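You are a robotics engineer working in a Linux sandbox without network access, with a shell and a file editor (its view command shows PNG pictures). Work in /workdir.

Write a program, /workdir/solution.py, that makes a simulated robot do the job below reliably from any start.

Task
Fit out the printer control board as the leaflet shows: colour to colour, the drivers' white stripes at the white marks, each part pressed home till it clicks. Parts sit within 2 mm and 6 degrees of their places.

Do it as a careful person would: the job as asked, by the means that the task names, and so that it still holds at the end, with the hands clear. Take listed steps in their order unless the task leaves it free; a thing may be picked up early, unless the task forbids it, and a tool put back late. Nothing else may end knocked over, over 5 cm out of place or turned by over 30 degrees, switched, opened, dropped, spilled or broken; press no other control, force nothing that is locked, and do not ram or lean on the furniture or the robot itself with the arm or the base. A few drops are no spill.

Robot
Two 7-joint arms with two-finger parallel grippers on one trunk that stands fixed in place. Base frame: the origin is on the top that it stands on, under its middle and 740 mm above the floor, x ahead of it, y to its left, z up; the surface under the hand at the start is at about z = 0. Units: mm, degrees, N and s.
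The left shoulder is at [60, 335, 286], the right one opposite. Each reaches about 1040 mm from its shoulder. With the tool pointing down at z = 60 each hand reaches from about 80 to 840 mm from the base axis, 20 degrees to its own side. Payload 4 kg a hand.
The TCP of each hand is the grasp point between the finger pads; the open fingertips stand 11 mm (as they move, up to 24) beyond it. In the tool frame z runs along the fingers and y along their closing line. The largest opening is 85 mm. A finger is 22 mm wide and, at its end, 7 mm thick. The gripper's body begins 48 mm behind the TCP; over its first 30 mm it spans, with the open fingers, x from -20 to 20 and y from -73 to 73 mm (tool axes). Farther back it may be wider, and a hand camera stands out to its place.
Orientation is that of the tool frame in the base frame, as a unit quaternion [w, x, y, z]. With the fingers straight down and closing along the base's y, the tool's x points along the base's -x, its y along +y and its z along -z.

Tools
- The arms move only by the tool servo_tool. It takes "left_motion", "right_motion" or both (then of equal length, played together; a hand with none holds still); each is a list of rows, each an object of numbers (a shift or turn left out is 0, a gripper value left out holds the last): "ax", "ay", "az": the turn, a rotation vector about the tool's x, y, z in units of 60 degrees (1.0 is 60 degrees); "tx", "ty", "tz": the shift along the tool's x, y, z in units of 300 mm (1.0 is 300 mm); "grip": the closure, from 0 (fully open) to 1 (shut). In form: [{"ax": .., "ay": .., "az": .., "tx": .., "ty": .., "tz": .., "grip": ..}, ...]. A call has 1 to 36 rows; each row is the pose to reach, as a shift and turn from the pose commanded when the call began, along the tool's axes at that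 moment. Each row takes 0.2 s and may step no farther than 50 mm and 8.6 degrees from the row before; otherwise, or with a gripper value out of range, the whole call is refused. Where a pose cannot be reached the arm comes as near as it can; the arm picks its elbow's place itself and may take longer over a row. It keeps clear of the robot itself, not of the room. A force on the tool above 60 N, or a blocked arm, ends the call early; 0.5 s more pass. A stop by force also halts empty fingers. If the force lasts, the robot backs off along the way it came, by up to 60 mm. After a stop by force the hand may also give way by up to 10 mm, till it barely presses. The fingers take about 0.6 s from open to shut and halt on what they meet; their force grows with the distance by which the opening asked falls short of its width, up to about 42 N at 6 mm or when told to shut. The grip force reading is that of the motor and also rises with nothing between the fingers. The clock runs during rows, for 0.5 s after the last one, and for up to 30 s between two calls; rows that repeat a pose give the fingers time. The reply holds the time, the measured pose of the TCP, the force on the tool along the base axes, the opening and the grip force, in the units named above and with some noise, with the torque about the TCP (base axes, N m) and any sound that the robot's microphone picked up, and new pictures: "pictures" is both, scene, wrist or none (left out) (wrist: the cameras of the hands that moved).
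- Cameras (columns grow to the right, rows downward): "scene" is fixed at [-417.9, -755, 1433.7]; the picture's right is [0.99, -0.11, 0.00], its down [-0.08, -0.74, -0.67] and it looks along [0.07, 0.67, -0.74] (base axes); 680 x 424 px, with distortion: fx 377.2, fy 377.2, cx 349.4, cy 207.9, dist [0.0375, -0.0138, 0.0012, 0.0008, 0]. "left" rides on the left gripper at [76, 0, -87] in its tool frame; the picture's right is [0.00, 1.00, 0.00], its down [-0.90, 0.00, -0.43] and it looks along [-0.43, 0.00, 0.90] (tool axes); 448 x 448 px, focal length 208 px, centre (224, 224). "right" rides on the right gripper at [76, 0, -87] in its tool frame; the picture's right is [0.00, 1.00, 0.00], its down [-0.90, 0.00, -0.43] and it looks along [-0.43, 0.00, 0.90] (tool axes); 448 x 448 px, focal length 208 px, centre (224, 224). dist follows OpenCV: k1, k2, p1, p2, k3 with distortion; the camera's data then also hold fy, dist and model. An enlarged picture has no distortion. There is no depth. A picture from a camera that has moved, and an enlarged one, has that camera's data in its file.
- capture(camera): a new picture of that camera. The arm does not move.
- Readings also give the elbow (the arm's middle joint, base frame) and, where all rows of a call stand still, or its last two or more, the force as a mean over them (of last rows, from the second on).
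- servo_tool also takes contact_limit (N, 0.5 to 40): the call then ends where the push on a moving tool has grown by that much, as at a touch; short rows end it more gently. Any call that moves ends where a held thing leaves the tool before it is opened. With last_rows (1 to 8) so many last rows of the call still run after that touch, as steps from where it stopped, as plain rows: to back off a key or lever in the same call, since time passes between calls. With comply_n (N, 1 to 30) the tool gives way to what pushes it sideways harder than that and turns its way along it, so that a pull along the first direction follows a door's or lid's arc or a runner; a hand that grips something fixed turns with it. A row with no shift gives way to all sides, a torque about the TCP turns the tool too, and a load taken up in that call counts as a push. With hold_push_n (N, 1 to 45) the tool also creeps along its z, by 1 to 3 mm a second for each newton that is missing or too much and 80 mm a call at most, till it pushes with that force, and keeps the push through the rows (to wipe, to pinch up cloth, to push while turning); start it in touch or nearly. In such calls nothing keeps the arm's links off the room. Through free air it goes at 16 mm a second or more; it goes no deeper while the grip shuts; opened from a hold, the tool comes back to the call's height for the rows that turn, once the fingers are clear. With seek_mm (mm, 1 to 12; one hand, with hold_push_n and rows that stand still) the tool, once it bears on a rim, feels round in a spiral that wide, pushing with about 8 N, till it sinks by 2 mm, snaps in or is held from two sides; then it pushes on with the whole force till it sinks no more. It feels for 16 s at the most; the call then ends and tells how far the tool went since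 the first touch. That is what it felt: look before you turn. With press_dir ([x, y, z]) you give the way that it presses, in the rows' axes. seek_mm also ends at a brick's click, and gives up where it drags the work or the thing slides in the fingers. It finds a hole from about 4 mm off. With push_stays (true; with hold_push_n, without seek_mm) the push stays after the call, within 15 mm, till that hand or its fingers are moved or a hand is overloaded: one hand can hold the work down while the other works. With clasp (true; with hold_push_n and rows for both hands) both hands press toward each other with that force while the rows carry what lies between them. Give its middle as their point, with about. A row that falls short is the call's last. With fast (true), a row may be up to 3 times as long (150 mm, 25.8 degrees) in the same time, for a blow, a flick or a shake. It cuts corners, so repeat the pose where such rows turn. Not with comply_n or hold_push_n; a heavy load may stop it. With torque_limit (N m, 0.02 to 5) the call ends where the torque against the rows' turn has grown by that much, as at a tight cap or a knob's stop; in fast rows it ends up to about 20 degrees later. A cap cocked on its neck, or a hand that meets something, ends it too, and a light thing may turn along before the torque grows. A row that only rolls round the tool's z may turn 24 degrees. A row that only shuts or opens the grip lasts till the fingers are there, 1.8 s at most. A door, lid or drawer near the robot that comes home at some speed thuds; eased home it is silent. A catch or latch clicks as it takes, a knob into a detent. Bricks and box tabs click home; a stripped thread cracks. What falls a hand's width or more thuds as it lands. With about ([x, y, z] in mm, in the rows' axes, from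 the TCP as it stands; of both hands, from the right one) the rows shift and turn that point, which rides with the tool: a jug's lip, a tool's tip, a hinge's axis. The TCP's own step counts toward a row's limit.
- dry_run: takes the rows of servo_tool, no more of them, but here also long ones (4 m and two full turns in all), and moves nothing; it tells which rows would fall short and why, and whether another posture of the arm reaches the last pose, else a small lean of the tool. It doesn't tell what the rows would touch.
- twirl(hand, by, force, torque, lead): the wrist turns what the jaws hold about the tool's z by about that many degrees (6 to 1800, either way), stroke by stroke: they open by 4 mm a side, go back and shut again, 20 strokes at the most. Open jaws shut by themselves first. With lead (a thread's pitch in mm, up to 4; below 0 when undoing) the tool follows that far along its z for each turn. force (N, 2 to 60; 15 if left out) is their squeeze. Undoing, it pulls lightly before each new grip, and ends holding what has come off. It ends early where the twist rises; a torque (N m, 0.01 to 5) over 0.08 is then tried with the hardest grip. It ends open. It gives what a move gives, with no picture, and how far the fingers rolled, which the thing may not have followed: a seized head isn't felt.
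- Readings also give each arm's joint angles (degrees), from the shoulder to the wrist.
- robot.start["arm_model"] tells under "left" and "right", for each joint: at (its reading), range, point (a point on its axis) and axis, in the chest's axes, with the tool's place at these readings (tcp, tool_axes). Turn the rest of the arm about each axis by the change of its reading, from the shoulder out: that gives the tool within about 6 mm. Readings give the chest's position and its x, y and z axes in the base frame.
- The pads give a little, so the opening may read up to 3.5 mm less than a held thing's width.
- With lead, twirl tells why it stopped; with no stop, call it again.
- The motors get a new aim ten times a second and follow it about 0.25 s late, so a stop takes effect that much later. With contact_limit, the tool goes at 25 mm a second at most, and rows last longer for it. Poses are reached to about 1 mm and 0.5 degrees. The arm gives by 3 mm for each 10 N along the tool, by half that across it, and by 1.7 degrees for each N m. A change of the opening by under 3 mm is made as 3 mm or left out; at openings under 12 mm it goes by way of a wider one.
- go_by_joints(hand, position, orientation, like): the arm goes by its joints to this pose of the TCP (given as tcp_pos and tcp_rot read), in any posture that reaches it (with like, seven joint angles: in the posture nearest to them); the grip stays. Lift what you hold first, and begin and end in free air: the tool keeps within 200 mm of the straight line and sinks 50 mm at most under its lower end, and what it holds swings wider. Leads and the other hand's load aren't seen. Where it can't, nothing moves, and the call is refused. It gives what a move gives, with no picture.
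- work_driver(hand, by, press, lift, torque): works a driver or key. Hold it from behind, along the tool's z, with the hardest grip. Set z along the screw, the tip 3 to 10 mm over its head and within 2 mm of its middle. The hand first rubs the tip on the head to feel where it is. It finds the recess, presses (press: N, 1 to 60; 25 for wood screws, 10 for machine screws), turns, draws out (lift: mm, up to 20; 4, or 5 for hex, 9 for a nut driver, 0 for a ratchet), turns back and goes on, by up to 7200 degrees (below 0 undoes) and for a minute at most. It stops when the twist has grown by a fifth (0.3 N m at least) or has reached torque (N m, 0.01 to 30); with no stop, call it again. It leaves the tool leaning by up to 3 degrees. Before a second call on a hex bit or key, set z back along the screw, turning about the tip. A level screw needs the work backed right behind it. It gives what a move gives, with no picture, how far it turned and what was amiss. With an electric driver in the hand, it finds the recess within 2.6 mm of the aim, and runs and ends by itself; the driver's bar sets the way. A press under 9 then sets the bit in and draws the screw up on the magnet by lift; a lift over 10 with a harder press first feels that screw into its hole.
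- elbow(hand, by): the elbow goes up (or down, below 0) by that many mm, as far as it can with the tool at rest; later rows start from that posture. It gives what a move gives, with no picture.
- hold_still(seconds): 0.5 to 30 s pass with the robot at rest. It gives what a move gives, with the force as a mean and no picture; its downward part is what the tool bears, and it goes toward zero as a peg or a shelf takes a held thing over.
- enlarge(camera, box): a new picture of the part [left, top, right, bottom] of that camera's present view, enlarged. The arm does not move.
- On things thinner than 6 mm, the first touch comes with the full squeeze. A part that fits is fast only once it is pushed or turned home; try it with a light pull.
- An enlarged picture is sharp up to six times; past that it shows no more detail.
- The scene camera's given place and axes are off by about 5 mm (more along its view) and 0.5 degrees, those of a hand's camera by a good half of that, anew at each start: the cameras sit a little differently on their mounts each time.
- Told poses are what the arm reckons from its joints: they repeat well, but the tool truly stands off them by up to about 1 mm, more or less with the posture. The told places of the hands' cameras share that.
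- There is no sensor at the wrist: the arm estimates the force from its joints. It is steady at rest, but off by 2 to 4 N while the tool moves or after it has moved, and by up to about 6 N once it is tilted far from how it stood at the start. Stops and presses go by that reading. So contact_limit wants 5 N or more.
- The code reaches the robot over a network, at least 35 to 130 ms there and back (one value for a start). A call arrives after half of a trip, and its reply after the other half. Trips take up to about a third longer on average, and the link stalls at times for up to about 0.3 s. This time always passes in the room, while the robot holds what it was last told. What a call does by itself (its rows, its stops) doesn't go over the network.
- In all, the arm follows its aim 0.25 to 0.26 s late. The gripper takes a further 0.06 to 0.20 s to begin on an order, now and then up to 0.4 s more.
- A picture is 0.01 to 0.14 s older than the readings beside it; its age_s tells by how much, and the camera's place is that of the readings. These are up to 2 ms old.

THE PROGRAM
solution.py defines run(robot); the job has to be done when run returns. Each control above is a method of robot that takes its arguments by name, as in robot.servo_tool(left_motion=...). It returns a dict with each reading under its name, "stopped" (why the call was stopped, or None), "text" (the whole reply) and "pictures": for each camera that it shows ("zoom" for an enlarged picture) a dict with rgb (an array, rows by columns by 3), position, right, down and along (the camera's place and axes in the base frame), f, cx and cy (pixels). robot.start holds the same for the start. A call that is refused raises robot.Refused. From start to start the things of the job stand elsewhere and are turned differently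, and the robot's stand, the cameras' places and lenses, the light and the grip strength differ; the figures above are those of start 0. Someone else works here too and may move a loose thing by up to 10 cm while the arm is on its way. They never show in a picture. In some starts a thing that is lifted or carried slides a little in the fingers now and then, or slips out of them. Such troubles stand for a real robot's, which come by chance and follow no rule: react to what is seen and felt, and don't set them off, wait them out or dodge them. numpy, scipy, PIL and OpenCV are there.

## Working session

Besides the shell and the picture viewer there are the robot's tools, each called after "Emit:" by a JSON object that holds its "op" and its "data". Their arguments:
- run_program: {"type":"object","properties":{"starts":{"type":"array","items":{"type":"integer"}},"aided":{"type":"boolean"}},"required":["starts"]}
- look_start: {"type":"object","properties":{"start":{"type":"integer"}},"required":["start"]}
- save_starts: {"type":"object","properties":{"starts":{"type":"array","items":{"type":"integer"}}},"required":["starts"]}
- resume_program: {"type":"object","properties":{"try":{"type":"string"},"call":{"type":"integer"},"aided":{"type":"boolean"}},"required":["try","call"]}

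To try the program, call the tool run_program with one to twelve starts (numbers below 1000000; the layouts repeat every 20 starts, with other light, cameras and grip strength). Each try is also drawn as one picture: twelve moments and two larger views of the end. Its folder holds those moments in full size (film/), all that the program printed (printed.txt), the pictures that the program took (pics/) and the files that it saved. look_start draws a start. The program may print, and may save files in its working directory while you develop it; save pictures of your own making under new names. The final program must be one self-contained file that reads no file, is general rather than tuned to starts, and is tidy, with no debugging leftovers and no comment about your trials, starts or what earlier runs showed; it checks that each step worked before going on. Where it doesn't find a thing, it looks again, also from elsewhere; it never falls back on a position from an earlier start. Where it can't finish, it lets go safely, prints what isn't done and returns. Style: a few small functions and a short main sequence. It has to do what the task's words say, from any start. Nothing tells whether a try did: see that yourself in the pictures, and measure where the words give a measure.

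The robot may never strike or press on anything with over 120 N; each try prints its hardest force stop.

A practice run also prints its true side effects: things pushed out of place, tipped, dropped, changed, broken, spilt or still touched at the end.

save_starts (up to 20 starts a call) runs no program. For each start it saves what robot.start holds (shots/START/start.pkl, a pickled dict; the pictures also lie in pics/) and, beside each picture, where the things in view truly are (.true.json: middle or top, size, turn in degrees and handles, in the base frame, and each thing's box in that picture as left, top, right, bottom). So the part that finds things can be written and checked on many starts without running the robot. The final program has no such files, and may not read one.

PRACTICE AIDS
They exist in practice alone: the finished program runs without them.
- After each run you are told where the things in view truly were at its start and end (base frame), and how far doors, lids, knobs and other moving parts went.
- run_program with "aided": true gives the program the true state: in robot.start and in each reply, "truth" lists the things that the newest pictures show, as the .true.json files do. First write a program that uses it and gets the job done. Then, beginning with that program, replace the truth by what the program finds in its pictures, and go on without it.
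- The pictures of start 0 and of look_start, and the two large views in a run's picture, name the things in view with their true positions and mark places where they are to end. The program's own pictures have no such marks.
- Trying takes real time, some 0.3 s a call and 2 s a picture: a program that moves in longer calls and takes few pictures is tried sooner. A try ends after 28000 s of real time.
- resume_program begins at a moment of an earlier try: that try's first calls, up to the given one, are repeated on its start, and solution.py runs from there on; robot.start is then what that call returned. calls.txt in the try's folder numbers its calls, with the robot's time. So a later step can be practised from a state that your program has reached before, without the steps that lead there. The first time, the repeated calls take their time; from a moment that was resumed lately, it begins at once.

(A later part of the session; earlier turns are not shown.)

```bash
cd /workdir && ls -la . src dev && wc -l src/*.py && cat src/a_geom.py src/b_shapes.py
```

```text
.:
total 100
drwxr-xr-x  8 agent agent  4096 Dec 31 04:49 .
drwxr-xr-x 22 root  root   4096 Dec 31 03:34 ..
-rwxr-xr-x  1 agent agent   122 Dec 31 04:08 build.sh
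drwxr-xr-x  2 agent agent  4096 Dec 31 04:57 dev
drwxr-xr-x  2 agent agent  4096 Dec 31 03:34 pics
drwxr-xr-x 22 agent agent  4096 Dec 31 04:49 runs
drwxr-xr-x 22 agent agent  4096 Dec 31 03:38 shots
-rw-r--r--  1 agent agent 64092 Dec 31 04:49 solution.py
drwxr-xr-x  2 agent agent  4096 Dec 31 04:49 src
drwxr-xr-x  3 agent agent  4096 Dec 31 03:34 start0

dev:
total 43976
drwxr-xr-x 2 agent agent    4096 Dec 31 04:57 .
drwxr-xr-x 8 agent agent    4096 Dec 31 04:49 ..
-rw-r--r-- 1 agent agent    2807 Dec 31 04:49 dbg.py
-rw-r--r-- 1 agent agent     358 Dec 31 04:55 ed.py
-rw-r--r-- 1 agent agent    5964 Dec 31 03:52 edge0.py
-rw-r--r-- 1 agent agent    5482 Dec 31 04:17 exp1.py
-rw-r--r-- 1 agent agent    1248 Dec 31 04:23 exp2.py
-rw-r--r-- 1 agent agent    1839 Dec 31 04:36 exp3.py
-rw-r--r-- 1 agent agent     206 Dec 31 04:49 exp4.py
-rw-r--r-- 1 agent agent    4308 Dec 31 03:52 geo_board.py
-rw-r--r-- 1 agent agent    5703 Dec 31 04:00 geo_parts.py
-rw-r--r-- 1 agent agent    2052 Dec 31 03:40 lib0.py
-rw-r--r-- 1 agent agent    1886 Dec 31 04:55 load.py
-rw-r--r-- 1 agent agent 1101535 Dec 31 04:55 m.png
-rw-r--r-- 1 agent agent 1202053 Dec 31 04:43 m2.png
-rw-r--r-- 1 agent agent 2194699 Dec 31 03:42 m3.png
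-rw-r--r-- 1 agent agent 3247194 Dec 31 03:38 m_a0.png
-rw-r--r-- 1 agent agent 3175579 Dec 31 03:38 m_a1.png
-rw-r--r-- 1 agent agent 3202625 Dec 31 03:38 m_b0.png
-rw-r--r-- 1 agent agent 3013607 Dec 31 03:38 m_b1.png
-rw-r--r-- 1 agent agent     688 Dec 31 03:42 mm.py
-rw-r--r-- 1 agent agent     604 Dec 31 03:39 mont.py
-rw-r--r-- 1 agent agent  762308 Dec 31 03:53 o0.png
-rw-r--r-- 1 agent agent  771038 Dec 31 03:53 o1.png
-rw-r--r-- 1 agent agent  767892 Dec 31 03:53 o2.png
-rw-r--r-- 1 agent agent  849458 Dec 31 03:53 o3.png
-rw-r--r-- 1 agent agent  537349 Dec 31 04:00 o_drv0.png
-rw-r--r-- 1 agent agent  564372 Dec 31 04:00 o_drv1.png
-rw-r--r-- 1 agent agent  556316 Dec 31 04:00 o_drv2.png
-rw-r--r-- 1 agent agent  535629 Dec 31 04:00 o_drv3.png
-rw-r--r-- 1 agent agent  691865 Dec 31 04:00 o_fan0.png
-rw-r--r-- 1 agent agent  631018 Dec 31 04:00 o_fan1.png
-rw-r--r-- 1 agent agent  641018 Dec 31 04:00 o_fan10.png
-rw-r--r-- 1 agent agent  654248 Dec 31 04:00 o_fan11.png
-rw-r--r-- 1 agent agent  696861 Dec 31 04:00 o_fan12.png
-rw-r--r-- 1 agent agent  659261 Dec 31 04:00 o_fan13.png
-rw-r--r-- 1 agent agent  656232 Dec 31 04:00 o_fan14.png
-rw-r--r-- 1 agent agent  651563 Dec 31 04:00 o_fan2.png
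-rw-r--r-- 1 agent agent  690897 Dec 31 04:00 o_fan3.png
-rw-r--r-- 1 agent agent  655498 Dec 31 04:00 o_fan4.png
-rw-r--r-- 1 agent agent  655432 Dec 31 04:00 o_fan5.png
-rw-r--r-- 1 agent agent  798960 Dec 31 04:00 o_fan6.png
-rw-r--r-- 1 agent agent  641804 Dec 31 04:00 o_fan7.png
-rw-r--r-- 1 agent agent  706461 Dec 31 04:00 o_fan8.png
-rw-r--r-- 1 agent agent  672003 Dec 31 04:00 o_fan9.png
-rw-r--r-- 1 agent agent  563082 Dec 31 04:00 o_fuse0.png
-rw-r--r-- 1 agent agent  604331 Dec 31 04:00 o_fuse1.png
-rw-r--r-- 1 agent agent  578435 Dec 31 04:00 o_fuse2.png
-rw-r--r-- 1 agent agent  591621 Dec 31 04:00 o_gtb0.png
-rw-r--r-- 1 agent agent  616620 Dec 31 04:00 o_gtb1.png
-rw-r--r-- 1 agent agent  582905 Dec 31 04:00 o_gtb2.png
-rw-r--r-- 1 agent agent  597249 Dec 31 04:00 o_hs0.png
-rw-r--r-- 1 agent agent  675778 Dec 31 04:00 o_hs1.png
-rw-r--r-- 1 agent agent  660548 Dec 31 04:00 o_hs2.png
-rw-r--r-- 1 agent agent  704523 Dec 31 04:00 o_hs3.png
-rw-r--r-- 1 agent agent  650734 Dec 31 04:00 o_hs4.png
-rw-r--r-- 1 agent agent  639762 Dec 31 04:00 o_otb0.png
-rw-r--r-- 1 agent agent  632889 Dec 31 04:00 o_otb1.png
-rw-r--r-- 1 agent agent  624359 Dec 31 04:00 o_otb2.png
-rw-r--r-- 1 agent agent  629802 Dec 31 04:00 o_otb3.png
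-rw-r--r-- 1 agent agent  598370 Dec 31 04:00 o_radio0.png
-rw-r--r-- 1 agent agent  562492 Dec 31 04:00 o_radio1.png
-rw-r--r-- 1 agent agent  551924 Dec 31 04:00 o_radio2.png
-rw-r--r-- 1 agent agent  554919 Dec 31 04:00 o_radio3.png
-rw-r--r-- 1 agent agent  577256 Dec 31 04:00 o_radio4.png
-rw-r--r-- 1 agent agent     509 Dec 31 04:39 pm.py
-rw-r--r-- 1 agent agent     809 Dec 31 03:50 rect.py
-rw-r--r-- 1 agent agent    1245 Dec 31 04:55 t1.py
-rw-r--r-- 1 agent agent     856 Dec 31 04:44 t_blk.py
-rw-r--r-- 1 agent agent    1172 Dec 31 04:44 t_blk2.py
-rw-r--r-- 1 agent agent    2567 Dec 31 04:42 t_find.py
-rw-r--r-- 1 agent agent    1483 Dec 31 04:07 t_grasp.py
-rw-r--r-- 1 agent agent    1105 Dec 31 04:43 t_hold.py
-rw-r--r-- 1 agent agent     626 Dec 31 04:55 t_look.py
-rw-r--r-- 1 agent agent    1129 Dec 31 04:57 t_marg.py
-rw-r--r-- 1 agent agent     566 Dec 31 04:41 t_mask.py
-rw-r--r-- 1 agent agent     562 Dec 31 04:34 t_room.py
-rw-r--r-- 1 agent agent    2556 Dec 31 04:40 t_scene.py
-rw-r--r-- 1 agent agent     694 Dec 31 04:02 t_spot.py
-rw-r--r-- 1 agent agent     784 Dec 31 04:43 t_tray.py
-rw-r--r-- 1 agent agent     723 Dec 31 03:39 tr.py

src:
total 92
drwxr-xr-x 2 agent agent  4096 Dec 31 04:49 .
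drwxr-xr-x 8 agent agent  4096 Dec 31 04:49 ..
-rw-r--r-- 1 agent agent  1146 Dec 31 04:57 a_geom.py
-rw-r--r-- 1 agent agent  9373 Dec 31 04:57 b_shapes.py
-rw-r--r-- 1 agent agent 11329 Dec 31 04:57 c_vision.py
-rw-r--r-- 1 agent agent  8651 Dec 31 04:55 d_find.py
-rw-r--r-- 1 agent agent 13802 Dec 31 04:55 e_arm.py
-rw-r--r-- 1 agent agent  4535 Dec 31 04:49 f_grasp.py
-rw-r--r-- 1 agent agent 13521 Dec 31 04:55 g_bench.py
-rw-r--r-- 1 agent agent   262 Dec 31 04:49 h_work.py
   52 src/a_geom.py
  208 src/b_shapes.py
  215 src/c_vision.py
  154 src/d_find.py
  268 src/e_arm.py
   89 src/f_grasp.py
  278 src/g_bench.py
   10 src/h_work.py
 1274 total
import functools
import itertools
import re

import cv2
import numpy as np
from scipy.optimize import least_squares
from scipy.spatial import KDTree
from scipy.spatial.transform import Rotation


# ---------------------------------------------------------------- poses (4 x 4 matrices, mm and degrees)

def pose(at=(0, 0, 0), turn=(0, 0, 0)):
    """A pose from a place and a rotation vector."""
    T = np.eye(4)
    T[:3, :3] = cv2.Rodrigues(np.radians(np.array(turn, float)))[0]
    T[:3, 3] = at
    return T


def turn_of(T):
    return Rotation.from_matrix(T[:3, :3]).as_rotvec(degrees=True)


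def inv(T):
    out = np.eye(4)
    out[:3, :3] = T[:3, :3].T
    out[:3, 3] = -T[:3, :3].T @ T[:3, 3]
    return out


def apply(T, points):
    return np.asarray(points, float) @ T[:3, :3].T + T[:3, 3]


def shifted(T, by):
    return pose(by) @ T


def gap(A, B):
    """Distance and angle between two poses."""
    return np.linalg.norm(A[:3, 3] - B[:3, 3]), np.linalg.norm(turn_of(inv(A) @ B))


def wrap(angle):
    return (angle + 180) % 360 - 180


def unit(v):
    return v / np.maximum(np.linalg.norm(v, axis=-1, keepdims=True), 1e-9)


# ---------------------------------------------------------------- shapes of the things

UP = np.array([0, 0, 1.0])


class Shape:
    """A body as boxes, with points along the edges that a camera can see of it."""

    def __init__(self, spacing=0.8):
        self.spacing = spacing
        self.boxes = np.zeros((0, 2, 3))
        self.edges = np.zeros((0, 13))  # point, tangent, the two faces' normals, rounding
        self.skins = []  # corners, normal (of a flat patch), whether it has the part's colour

    def line(self, a, b, n1, n2, radius=0.0):
        length = np.linalg.norm(b - a)
        count = int(np.clip(round(length / self.spacing) - 1, 1, 40))
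        s = (np.arange(count)[:, None] + 1) / (count + 1)
        rest = np.r_[(b - a) / length, n1, n2, radius]
        self.edges = np.vstack([self.edges, np.c_[a + s * (b - a), np.tile(rest, (count, 1))]])

    def box(self, x, y, z, size, coloured=False, radius=0.0, edges="all"):
        """A box with its middle at x, y, from z upward; edges: 'all', 'upper', 'top' or None."""
        half = np.array(size, float) / 2
        mid = np.array([x, y, z + half[2]])
        self.boxes = np.concatenate([self.boxes, [[mid - half, mid + half]]])
        if coloured is not None:
            self.skins.append((corners(self.boxes[-1:]), None, coloured))
        E = np.eye(3)
        for (i, j, k), sj, sk in itertools.product(((0, 1, 2), (1, 2, 0), (2, 0, 1)), (-1, 1), (-1, 1)):
            n1, n2 = sj * E[j], sk * E[k]
            if edges and (n1 + n2)[2] >= {"all": -1, "upper": 0, "top": 1}[edges]:
                at = mid + (n1 + n2) * (half - radius)
                self.line(at - E[i] * (half - radius), at + E[i] * (half - radius), n1, n2, radius)

    def patch(self, mid, size, normal=UP, coloured=False):
        """A rectangle of another colour on a face."""
        mid, normal = np.array(mid, float), np.array(normal, float)
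        u, v = (np.eye(3)[i] * size[k] / 2 for k, i in enumerate(np.flatnonzero(normal == 0)))
        ring = [mid - u - v, mid + u - v, mid + u + v, mid - u + v]
        self.skins.append((np.array(ring), normal, coloured))
        for a, b in zip(ring, ring[1:] + ring[:1]):
            self.line(a, b, normal, normal)

    def circle(self, x, y, z, r):
        """A disc of another colour on a top face."""
        a = np.linspace(0, 2 * np.pi, int(2 * np.pi * r / self.spacing), endpoint=False)
        out, up = np.c_[np.cos(a), np.sin(a), 0 * a], np.tile(UP, (len(a), 1))
        self.skins.append((out * r + [x, y, z], UP, False))
        self.edges = np.vstack([self.edges, np.c_[out * r + [x, y, z], np.cross(up, out), up, up, 0 * a]])


def corners(boxes):
    return boxes[:, list(itertools.product((0, 1), repeat=3)), np.arange(3)].reshape(-1, 3)


def driver_shape(colour):
    s = Shape()
    for x in (-6.35, 6.35):
        s.box(x, 0, 6, (2.54, 20.32, 2.5))
        for i in range(8):
            s.box(x, (i - 3.5) * 2.54, 0, (0.8, 0.8, 6), coloured=None)
    s.box(0, 0, 8.5, (15.24, 20.32, 1.6), True, 0.1)
    s.patch((0, 8.45, 10.12), (14.6, 3))
    s.patch((0, -2, 10.12), (8.1, 8.1), coloured=colour == "yellow")  # the gold pad
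    return s


def heatsink_shape():
    s = Shape(1.0)
    s.box(0, 0, 0, (13, 13, 2), None)
    for x, y in itertools.product((-5.5, -1.83, 1.83, 5.5), repeat=2):
        s.box(x, y, 2, (2, 2, 10), None, edges="upper" if max(abs(x), abs(y)) > 5 else "top")
    s.skins.append((corners(np.array([[(-6.3, -6.3, 0), (6.3, 6.3, 11.5)]])), None, True))
    return s


def fuse_shape():
    s = Shape(0.6)
    for y in (-4.65, 4.65):
        s.box(0, y, 0, (0.8, 5.2, 6.5))
    s.box(0, 0, 6.5, (5, 19, 12.5), True, 0.5)
    return s


def block_shape(poles):
    s = Shape()
    s.box(0, 0, 0, (5.08 * poles, 7, 8.5), True, 0.6)
    s.box(0, 0, 8, (5.08 * poles, 13, 12), True, 0.4)
    for x in (np.arange(poles) - (poles - 1) / 2) * 5.08:
        s.circle(x, 0, 20.2, 1.9)
        s.patch((x, -6.7, 14), (3.2, 4), (0, -1, 0))
    return s


def radio_shape():
    s = Shape()
    s.box(0, 0, 0, (10, 3, 6.5), edges=None)
    s.box(0, 0, 6.5, (12, 6, 2.5), edges=None)
    s.box(0, 0, 9, (18, 24, 1.6), True, 0.2)
    s.box(0, 0, 10.6, (15, 16, 3.2), False, 0.3, "upper")
    return s


def fan_shape():
    s = Shape(1.5)
    s.box(0, 0, 0, (88, 44, 12), True)
    for side in (-1, 1):
        s.patch((side * 22, 0, 12.02), (39, 39))
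        s.patch((side * 22, 0, -0.02), (39, 39), -UP)
        s.box(side * 53, 0, 0, (18, 14, 5), True, edges="top")
        s.box(side * 70, 0, 0, (12.5, 12.5, 7.9), None, edges=None)
        s.circle(side * 70, 0, 8, 8.7)
        ring = s.skins.pop()[0]
        s.skins.append((np.vstack([ring, ring * [1, 1, 0]]), None, True))
        s.circle(side * 70, 0, 8.02, 3.9)
    return s


PCB, RIM, HOLDER = 14.6, 23.05, 16.5
DRIVER_PLACES = {"red": -42, "green": -14, "blue": 14, "yellow": 42}
SOCKETS = [(colour, x + d, 28, (4.7, 22.9), (2.7, 20.9)) for colour, x in DRIVER_PLACES.items() for d in (-6.35, 6.35)] + [
    ("green", -64, -30, (25, 11.7), (22.5, 9.15)), ("orange", -28, -30, (19.9, 11.7), (17.4, 9.15)),
    ("red", 4, -30, (6.9, 20.7), (3.1, 16.9)), ("blue", 30, -30, (6.9, 20.7), (3.1, 16.9)),
    (None, 64, -30, (14.3, 7.3), (12.1, 5.1))]


def board_shape():
    s = Shape(2.0)
    s.box(0, 0, 0, (220, 150, 8), None, edges=None)
    s.box(0, 0, 8, (170, 110, PCB - 8), None, edges="top")
    for colour, x, y, outer, mouth in SOCKETS:
        s.box(x, y, PCB, (*outer, RIM - PCB), colour, edges="upper")
        s.patch((x, y, RIM), mouth, coloured=colour)
    for x in DRIVER_PLACES.values():
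        s.patch((x, 43.5, PCB), (16.1, 3.1))
        s.box(x, 7, PCB, (5, 5, 6.3), None, edges=None)
        s.circle(x, 7, 21, 2.65)
    for side in (-1, 1):
        s.box(side * 70, 28, PCB, (13, 13, 25.8), None, edges=None)
        s.box(side * 70, 28, 40.6, (6.5, 6.5, 9.9), None, edges=None)
        s.circle(side * 70, 28, 40.55, 6.6)
        s.circle(side * 70, 28, 50.55, 2.5)
        s.circle(side * 80, 50, 16.5, 2.5)
        s.circle(side * 80, -50, 16.5, 2.5)
    s.box(-72, -4, PCB, (12, 12, 6.9), None, edges="upper")
    s.box(79, -4, PCB, (12, 9, 3.25), None, edges="top")
    s.box(0, -7, PCB, (14, 14, 1.3), None, edges="top")
    return s


def tray_shape(holders):
    """A wooden parts board with its black holders."""
    s = Shape(3.0)
    s.box(0, 0, 0, (170, 220, 8), edges="top")
    for x, y, size in holders:
        s.box(x, y, 8, (*size, HOLDER - 8), edges="top")
    return s


BOARD = board_shape()
TRAYS = [tray_shape([(x, y, (8, 17)) for x in (-40, 40) for y in (-75, -25)]),
         tray_shape([(60, -70, (8.1, 22)), (20, -70, (8.1, 22)), (-45, -75, (27.5, 14.2)), (-45, -20, (22.4, 14.2)), (40, -18, (17.2, 10.2))])]
SIDES = [(0, 0, 0), (180, 0, 0), (90, 0, 0), (-90, 0, 0), (0, 90, 0), (0, -90, 0)]


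class Part:
    """A part: its shape, its seat on the board, and where it is believed to be."""

    def __init__(self, colour, kind, shape, seat, travel, body, axes, turns, rests):
        self.name, self.colour, self.kind, self.shape = f"{colour} {kind}", colour, kind, shape
        self.seat = pose(seat)
        self.travel = travel  # from the mouth of its socket to home
        self.body = np.array([(-body[0] / 2, -body[1] / 2, body[2]), (body[0] / 2, body[1] / 2, body[3])])  # where it is gripped
        self.axes = axes  # along which the fingers may close on it, the better first
        self.turns = [pose(turn=(0, 0, a)) for a in range(0, 360, 360 // turns)]  # turns that leave it the same
        self.rests = [pose(turn=turn) for turn in rests]  # the ways it can lie
        points = corners(shape.boxes)
        self.middle = (points.min(0) + points.max(0)) / 2
        self.radius = np.linalg.norm(points - self.middle, axis=1).max()
        self.top = points[:, 2].max()
        self.T, self.last_seen = None, None  # its pose while it lies loose; where to look for it first
        self.inserted = self.clicked = self.jammed = self.done = False
        self.failed_grasps = []

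    def centre(self):
        return apply(self.T, self.middle)

    def lose(self, near):
        self.T, self.last_seen, self.inserted, self.done = None, np.r_[near[:2], 12], False, False


def leaflet_parts():
    """The parts in the order of the leaflet's steps."""
    drivers = [Part(c, "driver", driver_shape(c), (x, 28, RIM - 6), 6, (15.24, 20.32, 6, 10.1), (1, 0), 1, SIDES)
               for c, x in DRIVER_PLACES.items()]
    heatsinks = [Part(c, "heatsink", heatsink_shape(), (x, 26, RIM + 4.1), 0, (13, 13, 0, 12), (1, 0), 4, SIDES[:3])
                 for c, x in DRIVER_PLACES.items()]
    fuses = [Part(c, "fuse", fuse_shape(), (x, -30, RIM - 6.5), 6.5, (5, 19, 6.5, 19), (1, 0), 2, SIDES[:3] + SIDES[4:5])
             for c, x in (("red", 4), ("blue", 30))]
    blocks = [Part(c, "terminal block", block_shape(poles), (x, -30, RIM - 8), 8, (5.08 * poles, 13, 8, 20), (0, 1), 1, SIDES)
              for c, x, poles in (("green", -64, 4), ("orange", -28, 3))]
    radio = Part("purple", "radio module", radio_shape(), (64, -30, RIM - 6.5), 6.5, (18, 24, 6.5, 10.6), (1, 0), 2,
                 SIDES[:2] + [(41, 0, 0), (0, 66, 0)])
    fan = Part("teal", "fan bridge", fan_shape(), (0, 28, 40.6), 10, (88, 44, 0, 12), (1,), 2, SIDES[:3])
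    return drivers + heatsinks + fuses + blocks + [radio, fan]
```

```bash
cd /workdir && cat src/c_vision.py src/d_find.py
```

```text
# ---------------------------------------------------------------- pictures

# hue range and least saturation, once the table is made grey
COLOURS = {"red": (-18, 9, 0.25), "orange": (10, 27, 0.58), "wood": (22, 42, 0.25), "yellow": (41, 66, 0.35),
           "green": (78, 150, 0.2), "teal": (161, 195, 0.28), "blue": (200, 238, 0.25), "purple": (246, 300, 0.2)}


def table_white(rgb):
    """The colour of the grey table: the commonest pale colour in a wide picture."""
    pixels = cv2.blur(np.asarray(rgb, np.float32), (5, 5))[::3, ::3].reshape(-1, 3)
    pixels = pixels[(pixels.min(1) > 50) & (pixels.min(1) > 0.65 * pixels.max(1))]
    tint = pixels / pixels.mean(1, keepdims=True)
    white = np.median(tint, axis=0)
    for width in (0.08, 0.04, 0.03):
        white = np.average(tint, axis=0, weights=np.exp(-((tint - white) ** 2).sum(1) / width ** 2) + 1e-9)
    return white


def hidden(points, eye, boxes, slack=0.1):
    """Which points do the boxes hide from the eye (all in the boxes' frame)?"""
    ray = eye - points
    ray = np.where(np.abs(ray) < 1e-6, 1e-6, ray)[:, None]
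    a, b = (boxes[:, 0] + slack - points[:, None]) / ray, (boxes[:, 1] - slack - points[:, None]) / ray
    near, far = np.minimum(a, b).max(2), np.maximum(a, b).min(2)
    return ((near < far) & (far > 0) & (near < 1)).any(1)


class View:
    """A picture with its camera's pose T, and the bodies that stand in the way."""

    def __init__(self, picture, T, white, blockers=()):
        self.rgb, self.T, self.blockers = np.asarray(picture["rgb"]), T, list(blockers)
        self.white = white
        self.f, self.c = picture["f"], np.array([picture["cx"], picture["cy"]]) - 0.5
        self.soft = cv2.GaussianBlur(self.rgb.astype(np.float32), (0, 0), 0.8)
        self.hsv = cv2.cvtColor(self.soft / white.astype(np.float32), cv2.COLOR_RGB2HSV)

    def project(self, points):
        p = (points - self.T[:3, 3]) @ self.T[:3, :3]
        return self.c + self.f * p[..., :2] / np.maximum(p[..., 2:], 1)

    def ray(self, uv):
        return unit(np.insert((np.asarray(uv) - self.c) / self.f, 2, 1, axis=-1) @ self.T[:3, :3].T)

    def on_plane(self, uv, z):
        ray = self.ray(uv)
        return self.T[:3, 3] + ray * (z - self.T[2, 3]) / np.minimum(ray[..., 2:], -0.05)

    def pixel_size(self, point):
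        return (point - self.T[:3, 3]) @ self.T[:3, 2] / self.f

    def inside(self, uv, margin=0):
        return ((uv >= margin) & (uv <= np.array(self.rgb.shape[1::-1]) - 1 - margin)).all(-1)

    def shows(self, points):
        seen = self.inside(self.project(points), 4)
        for boxes, B in self.blockers:
            seen &= ~hidden(apply(inv(B), points), apply(inv(B), self.T[:3, 3]), boxes)
        return seen

    def mask(self, colour):
        """From 0 to 1, how surely each pixel has this colour."""
        low, high, saturation = COLOURS[colour]
        hue, sat, value = cv2.split(self.hsv)
        within = (high - low) / 2 - np.abs(wrap(hue - (low + high) / 2))
        strength = sat * value - (24 if colour == "wood" else 12)
        return np.clip(np.minimum.reduce([within / 4, (sat - saturation) / 0.12, strength / 6]) + 0.5, 0, 1)

    def clear(self):
        """1 where the hand's own fingers are not in the way."""
        v, u = np.mgrid[4:self.rgb.shape[0]:8, 4:self.rgb.shape[1]:8]
        boxes, B = self.blockers[0]
        eye, far = self.T[:3, 3], self.T[:3, 3] + 200 * self.ray(np.c_[u.ravel(), v.ravel()])
        free = ~hidden(apply(inv(B), far), apply(inv(B), eye), boxes, slack=-4)
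        return cv2.resize(free.reshape(u.shape).astype(np.float32), self.rgb.shape[1::-1], interpolation=cv2.INTER_NEAREST)

    def ridges(self):
        """The pixels that lie on edges, and their weights."""
        gx, gy = (cv2.Sobel(self.soft, -1, *d) / 4 for d in ((1, 0), (0, 1)))
        v, u = np.nonzero(cv2.Canny((4 * gx).astype(np.int16), (4 * gy).astype(np.int16), 12, 24, L2gradient=True))
        return np.c_[u, v], np.clip((np.hypot(gx[v, u], gy[v, u]).max(1) - 3) / 8, 0, 1)

    def from_above(self, image, centre, half, step, z):
        """The image laid on the level z: rows run along the base's x, columns along its y."""
        x, y = np.mgrid[-half:half:step, -half:half:step]
        return sample(image, self.project(np.stack([x + centre[0], y + centre[1], 0 * x + z], -1)), cv2.BORDER_CONSTANT)

    def outline(self, shape, T):
        """The edge points of a shape that show in this view: body points, pixels, normals in the picture."""
        eye = apply(inv(T), self.T[:3, 3])
        core, tangent, n1, n2, radius = np.split(shape.edges, [3, 6, 9, 12], axis=1)
        ray = unit(eye - core)
        f1, f2 = (ray * n1).sum(1), (ray * n2).sum(1)
        side = unit(np.cross(ray, tangent))
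        side *= np.sign((side * (n1 + n2)).sum(1))[:, None]
        points = core + radius * np.where((np.minimum(f1, f2) > 0)[:, None], unit(n1 + n2), side)
        keep = np.flatnonzero((np.maximum(f1, f2) > 0.05) & self.shows(apply(T, points)))
        keep = keep[~hidden((core + radius * (n1 + n2))[keep], eye, shape.boxes)]
        uv = self.project(apply(T, points[keep]))
        along = self.project(apply(T, points[keep] + 0.1 * tangent[keep])) - uv
        return points[keep], uv, unit(along)[:, ::-1] * [1, -1]

    def find_edges(self, uv, normal, reach):
        """For each edge point, how far along its normal the picture has an edge, and a weight."""
        if not len(uv):
            return np.zeros(0), np.zeros(0)
        s = np.arange(-2 * reach - 3, 2 * reach + 4) / 2
        line = uv[:, None] + s[:, None] * normal[:, None]
        along = normal[:, None, ::-1] * [1.2, -1.2]
        colour = sum(sample(self.soft, line + k * along) for k in (-1, 0, 1)) / 3
        step, s = np.linalg.norm(colour[:, 2:] - colour[:, :-2], axis=2), s[2:-2]
        peak = (step[:, 1:-1] >= step[:, :-2]) & (step[:, 1:-1] >= step[:, 2:])
        k = np.argmax(peak * np.sqrt(step[:, 1:-1]) * np.exp(-0.5 * (s / reach) ** 2), axis=1)
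        a, b, c = (step[np.arange(len(k)), k + d] for d in range(3))
        offset = s[k] + np.clip(0.25 * (a - c) / np.minimum(a - 2 * b + c, -1e-3), -0.25, 0.25)
        return offset, peak.any(1) * np.clip((b - 2) / 6, 0, 1)

    def paint(self, shape, T, origin=0, scale=1, size=None, colour=True):
        """Where a shape would show this colour (True: a part's own; "any": any at all)."""
        canvas = np.zeros(size or self.rgb.shape[:2], np.uint8)
        eye = apply(inv(T), self.T[:3, 3])
        layers = [(np.abs(eye[2] - ring[:, 2].mean()) if normal is None else -1, i) for i, (ring, normal, _) in enumerate(shape.skins)
                  if normal is None or (eye - ring[0]) @ normal > 0]
        for _, i in sorted(layers, reverse=True):
            ring, _, paint = shape.skins[i]
            uv = np.round((self.project(apply(T, ring)) - origin) * scale * 16).astype(np.int32)
            cv2.fillConvexPoly(canvas, cv2.convexHull(uv), int(colour in ("any", paint)), cv2.LINE_8, 4)
        return canvas


def sample(image, uv, border=cv2.BORDER_REPLICATE):
    uv = uv.astype(np.float32)
    return cv2.remap(image, uv[..., 0], uv[..., 1], cv2.INTER_LINEAR, borderMode=border)


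def nudged(T, x, pivot, axes=np.eye(3)):
    """The pose T, shifted by x[:3] and turned by x[3:] about the pivot, along the given axes."""
    return pose(pivot + axes @ x[:3], axes @ x[3:]) @ pose(-pivot) @ T


def fit(shape, T, views, spread, prior=None, axes=np.eye(3), reaches=(5, 3, 2, 2)):
    """Refine a pose by the shape's edges; spread tells how far it may lie from the prior (3 shifts, 3 turns)."""
    prior = T if prior is None else prior
    middle = shape.edges[:, :3].mean(0)
    pivot = apply(prior, middle)
    x = np.r_[axes.T @ (apply(T, middle) - pivot), axes.T @ turn_of(T @ inv(prior))]
    for reach in reaches:
        found = []
        for view in views:
            points, uv, normal = view.outline(shape, nudged(prior, x, pivot, axes))
            offset, weight = view.find_edges(uv, normal, reach)
            found.append((view, points, uv + offset[:, None] * normal, normal, weight))

        def misses(x):
            T = nudged(prior, x, pivot, axes)
            return np.concatenate([((view.project(apply(T, p)) - uv) * n).sum(1) for view, p, uv, n, _ in found])

        slope = np.stack([misses(x + 0.01 * e) - misses(x) for e in np.eye(6)], 1) / 0.01
        stiffness = np.diag(4 / np.square(spread, dtype=float))
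        for _ in range(4):
            miss = misses(x)
            weight = np.concatenate([f[4] for f in found]) / (1 + (miss / (0.3 * reach)) ** 2) ** 2
            x = x - np.linalg.solve(slope.T * weight @ slope + stiffness, slope.T @ (weight * miss) + stiffness @ x)
    return nudged(prior, x, pivot, axes)


def edge_match(shape, T, views):
    """The share of the shape's visible edge points that lie on edges of the pictures."""
    hits = []
    for view in views:
        offset, weight = view.find_edges(*view.outline(shape, T)[1:], 3)
        hits.append(weight * np.exp(-0.5 * (offset / 0.8) ** 2))
    hits = np.concatenate(hits)
    return hits.sum() / (len(hits) + 5)


def edges_explained(shape, T, views):
    """The share of the pictures' edges within the shape's outline that the shape accounts for."""
    hits = total = 0
    for view in views:
        uv, weight = view.ridges
        within = cv2.dilate(view.paint(shape, T, colour="any"), np.ones((5, 5)))[uv[:, 1], uv[:, 0]] * view.clear[uv[:, 1], uv[:, 0]]
        _, at, normal = view.outline(shape, T)
        if len(at):
            distance, nearest = KDTree(at).query(uv[within > 0])
            off = np.abs(((uv[within > 0] - at[nearest]) * normal[nearest]).sum(1))
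            hits += weight[within > 0] @ ((off < 1.8) & (distance < 2 + shape.spacing / view.pixel_size(T[:3, 3])))
        total += weight @ within
    return hits / (total + 5)


def search(shape, T, view, span, turns=(0,), axis=UP, depths=(0,)):
    """The pose whose edges match best: within span mm across the view, among the turns about the axis and the depths."""
    pivot = apply(T, shape.edges[:, :3].mean(0))
    size = view.pixel_size(pivot)
    gx, gy = (cv2.Sobel(view.soft, -1, *d) / 4 for d in ((1, 0), (0, 1)))
    pad = int(span / size) + 2
    maps = [np.linalg.norm(gx * np.cos(a) + gy * np.sin(a), axis=2) for a in np.arange(12) * np.pi / 12]
    maps = np.array([cv2.GaussianBlur(np.pad(np.sqrt(np.minimum(m, 50)), pad + 1), (0, 0), 0.8) for m in maps])
    du, dv = np.mgrid[-pad:pad + 1:1 + pad // 25, -pad:pad + 1:1 + pad // 25].reshape(2, -1)
    best = (0, T)
    for turn, depth in itertools.product(turns, depths):
        tried = nudged(T, np.r_[depth * unit(pivot - view.T[:3, 3]), axis * turn], pivot)
        _, uv, normal = view.outline(shape, tried)
        every = slice(None, None, 1 + len(uv) // 500)
        u, v = np.round(uv[every].T).astype(int) + pad + 1
        way = np.round(np.arctan2(normal[every, 1], normal[every, 0]) * 12 / np.pi).astype(int) % 12
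        score = maps[way, v + dv[:, None], u + du[:, None]].sum(1) / (len(u) + 5)
        k = np.argmax(score)
        if score[k] > best[0]:
            best = (score[k], shifted(tried, view.T[:3, :2] @ [du[k], dv[k]] * size))
    return best[1]


# ---------------------------------------------------------------- finding things in pictures

def spot_board(view):
    """A rough pose of the control board from the pattern of its coloured sockets, and how well that matches."""
    centre, half, step = view.T[:2, 3], 500, 2.5
    maps = {colour: np.minimum(cv2.GaussianBlur(view.from_above(view.mask(colour), centre, half, step, RIM), (0, 0), 1.5), 0.4)
            for colour in ("red", "green", "blue", "yellow", "orange")}
    best = (0, None)
    for yaw in range(0, 360, 3):
        total = 0
        for colour, x, y, _, mouth in SOCKETS[:-1]:
            for at in {(x, y - mouth[1] / 2), (x, y + mouth[1] / 2)}:
                dx, dy, _ = np.round(apply(pose(turn=(0, 0, yaw)), (*at, 0)) / step).astype(int)
                total = total + maps[colour][40 + dx:dx - 40, 40 + dy:dy - 40] / (0.4 * 24)
        i, j = np.unravel_index(np.argmax(total), total.shape)
        if total[i, j] > best[0]:
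            best = (total[i, j], pose((*(centre - half + step * np.array([i + 40, j + 40])), 0), (0, 0, yaw)))
    return best



def mosaic(views, images, centre, half, step, z):
    """The mean of the images, laid on the level z."""
    clear = [view.from_above(view.clear, centre, half, step, z) for view in views]
    total = sum(c * view.from_above(image, centre, half, step, z) for c, view, image in zip(clear, views, images))
    return total / np.maximum(sum(clear), 1)


def spot_trays(views, centre):
    """The poses of the two wooden parts boards: first as rectangles, then told apart and turned by their holders."""
    half, step = 560, 2.5
    wood = mosaic(views, [view.mask("wood") for view in views], centre, half, step, 8)
    grid = np.insert(np.mgrid[-64:65, -64:65].transpose(1, 2, 0) * step, 2, 0, axis=2)
    beyond = [(np.abs(grid @ pose(turn=(0, 0, yaw))[:3, :2]) - (85, 110)).max(2) for yaw in range(0, 180, 2)]
    scores = np.array([cv2.filter2D(wood, -1, (b < 0) / (b < 0).sum() - 0.3 * (np.abs(b - 6) < 6) / (np.abs(b - 6) < 6).sum(),
                                    borderType=cv2.BORDER_CONSTANT) for b in beyond])
    found = []
    while len(found) < 2 and scores.max() > 0.45:
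        k, i, j = np.unravel_index(np.argmax(scores), scores.shape)
        scores[:, max(i - 60, 0):i + 60, max(j - 60, 0):j + 60] = 0
        T = pose((*(centre[:2] - half + step * np.array([i, j])), 0), (0, 0, 2 * k))
        found.append(fit(tray_shape([]), T, views, (5, 5, 0.1, 0.05, 0.05, 3), reaches=(4, 3, 2)))

    def holders_seen(shape, T):
        tops = apply(T, corners(shape.boxes[1:]).reshape(-1, 8, 3)[:, 1::2] * 0.8 + shape.boxes[1:].mean(1)[:, None] * 0.2)
        return -sample(wood, (tops[..., 1::-1] - centre[1::-1] + half) / step).mean()

    choices = [[max(((shape, T @ pose(turn=(0, 0, a))) for a in (0, 180)), key=lambda c: holders_seen(*c))
                for shape, T in zip(shapes, found)] for shapes in (TRAYS, TRAYS[::-1])]
    return max(choices, key=lambda trays: sum(holders_seen(*tray) for tray in trays))


def meet(eyes, rays):
    """The point nearest to the rays from these eyes."""
    across = np.eye(3) - rays[..., None] * rays[..., None, :]
    return np.linalg.solve(across.sum(-3) + 1e-9 * np.eye(3), (across @ eyes[..., None]).sum(-3))[..., 0]


def spot_leaflet(views):
    """The slanted leaflet as a body, from the print that several views show of it; None if it is not seen."""
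    sift, marks, points = cv2.SIFT_create(contrastThreshold=0.02), [], [np.zeros((0, 3))]
    for view in views:
        keys, looks = sift.detectAndCompute(cv2.cvtColor(view.rgb, cv2.COLOR_RGB2GRAY), view.clear.astype(np.uint8))
        if len(keys) > 1:
            marks.append((view.T[:3, 3], view.ray(cv2.KeyPoint_convert(keys)), looks))
    for (a, rays_a, looks_a), (b, rays_b, looks_b) in itertools.combinations(marks, 2):
        pairs = np.array([(rays_a[m.queryIdx], rays_b[m.trainIdx]) for m in cv2.BFMatcher(crossCheck=True).match(looks_a, looks_b)])
        normal, p = np.cross(pairs[:, 0], pairs[:, 1]), meet(np.array([a, b]), pairs)
        points.append(p[(np.abs(unit(normal) @ (b - a)) < 2) & (np.linalg.norm(normal, axis=1) > 0.15) & (np.abs(p[:, 2] - 150) < 120)])
    points, best = np.vstack(points), []
    for yaw in range(360 if len(points) else 0):
        T = pose(turn=(0, 0, yaw)) @ pose(turn=(54, 0, 0))
        local = points @ T[:3, :3]
        near = np.abs(local[:, 2] - local[:, 2, None]) < 4
        if near.sum(1).max() > len(best):
            best, slant = local[near[np.argmax(near.sum(1))]], T
    if len(best) < 15:
        return None
    (low, _, _), (_, _, face), (high, _, _) = np.percentile(best, [5, 50, 95], axis=0)
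    foot = -face / np.tan(np.radians(54))
    return np.array([[(min(low, high - 420), foot, face - 30), (max(high, low + 420), foot + 335, face + 4)]]), slant


class Glimpse:
    """The small piece of a view in which a part may lie; the mask holds its colour, and which pixels count."""

    def __init__(self, view, mask, point, radius):
        self.view, self.scale = view, 16 * view.pixel_size(point) / radius
        self.origin = view.project(point) - 32 / self.scale
        uv = np.mgrid[:64, :64][::-1].transpose(1, 2, 0) / self.scale + self.origin
        self.colour, self.counts = cv2.split(sample(cv2.GaussianBlur(mask, (0, 0), 0.35 / self.scale), uv, cv2.BORDER_CONSTANT))

    def overlap(self, shape, T):
        """How well the shape's colour covers that of the picture, for each shift (none at 10, 10)."""
        body = self.view.paint(shape, T, self.origin + 9.67 / self.scale, 3 * self.scale, (132, 132))
        body = cv2.resize(body.astype(np.float32), (44, 44), interpolation=cv2.INTER_AREA)
        both, around, painted = (cv2.matchTemplate(image, pattern, cv2.TM_CCORR) for image, pattern in (
            (self.colour, body), (self.colour, cv2.dilate(body, np.ones((9, 9)))), (self.counts, body)))
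        return both / (np.maximum(painted, 0.3 * body.sum()) + around - both + 1)


def recognise(part, point, views, masks, turns):
    """The best pose of a part near this point among the given turns, and a score from 0 to 1."""
    glimpses = [Glimpse(view, mask, point, part.radius) for view, mask in zip(views, masks)]
    eyes, tried = np.array([view.T[:3, 3] for view in views]), []
    for R in turns:
        T = pose(point) @ R @ pose(-part.middle)
        peaks = [cv2.minMaxLoc(g.overlap(part.shape, T))[1::2] for g in glimpses]
        rays = np.array([g.view.ray(g.origin + (np.array(at) + 22) / g.scale) for g, (_, at) in zip(glimpses, peaks)])
        tried.append((np.mean([value for value, _ in peaks]), shifted(T, meet(eyes, rays) - point)))
    tried.sort(key=lambda t: -t[0])
    best, starts = (0, None), []
    for value, T in tried:
        if value < max(0.35, tried[0][0] - 0.12) or len(starts) == 8:
            break
        if all(gap(T, other)[1] > 25 for other in starts):
            starts.append(T)
            T = fit(part.shape, T, views, (3, 3, 3, 6, 6, 12), reaches=(7, 5, 3, 2, 2))
            best = max(best, (likeness(part, T, views, masks), T), key=lambda b: b[0])
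    return best


def likeness(part, T, views, masks):
    """From 0 to 1, how well colour and edges agree with the part at this pose."""
    cover = [Glimpse(view, mask, apply(T, part.middle), part.radius).overlap(part.shape, T)[10, 10] for view, mask in zip(views, masks)]
    return (np.mean(cover) + edge_match(part.shape, T, views)) / 2


def resting_turns(part):
    return [pose(turn=(0, 0, yaw)) @ rest for rest in part.rests for yaw in np.arange(0, 360, min(12, 250 / part.radius))]


def any_turns(part):
    turns = Rotation.random(2000 // len(part.turns), random_state=0).as_rotvec(degrees=True)
    return resting_turns(part) + [pose(turn=turn) for turn in turns]


def colour_spots(stations, centre, half, size):
    """Places where each station (a list of views with their masks) sees a blob, the strongest first."""
    step, levels = 2.0, (6, 14, 22, 30, 38)

    def seen(station, z):
        layer = np.max([view.from_above(mask, centre, half, step, z) for view, mask in station], axis=0)
        return cv2.GaussianBlur(layer, (0, 0), size / 3 / step)

    blobs = np.array([np.sqrt(np.prod([seen(station, z) for station in stations], axis=0)) for z in levels])
    spots, (x, y) = [], np.mgrid[-half:half:step, -half:half:step]
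    while len(spots) < 6 and blobs.max() > 0.12:
        k, i, j = np.unravel_index(np.argmax(blobs), blobs.shape)
        spots.append(np.array([centre[0] + x[i, j], centre[1] + y[i, j], levels[k]]))
        blobs[:, np.hypot(x - x[i, j], y - y[i, j]) < 1.4 * size] = 0
    return spots
```

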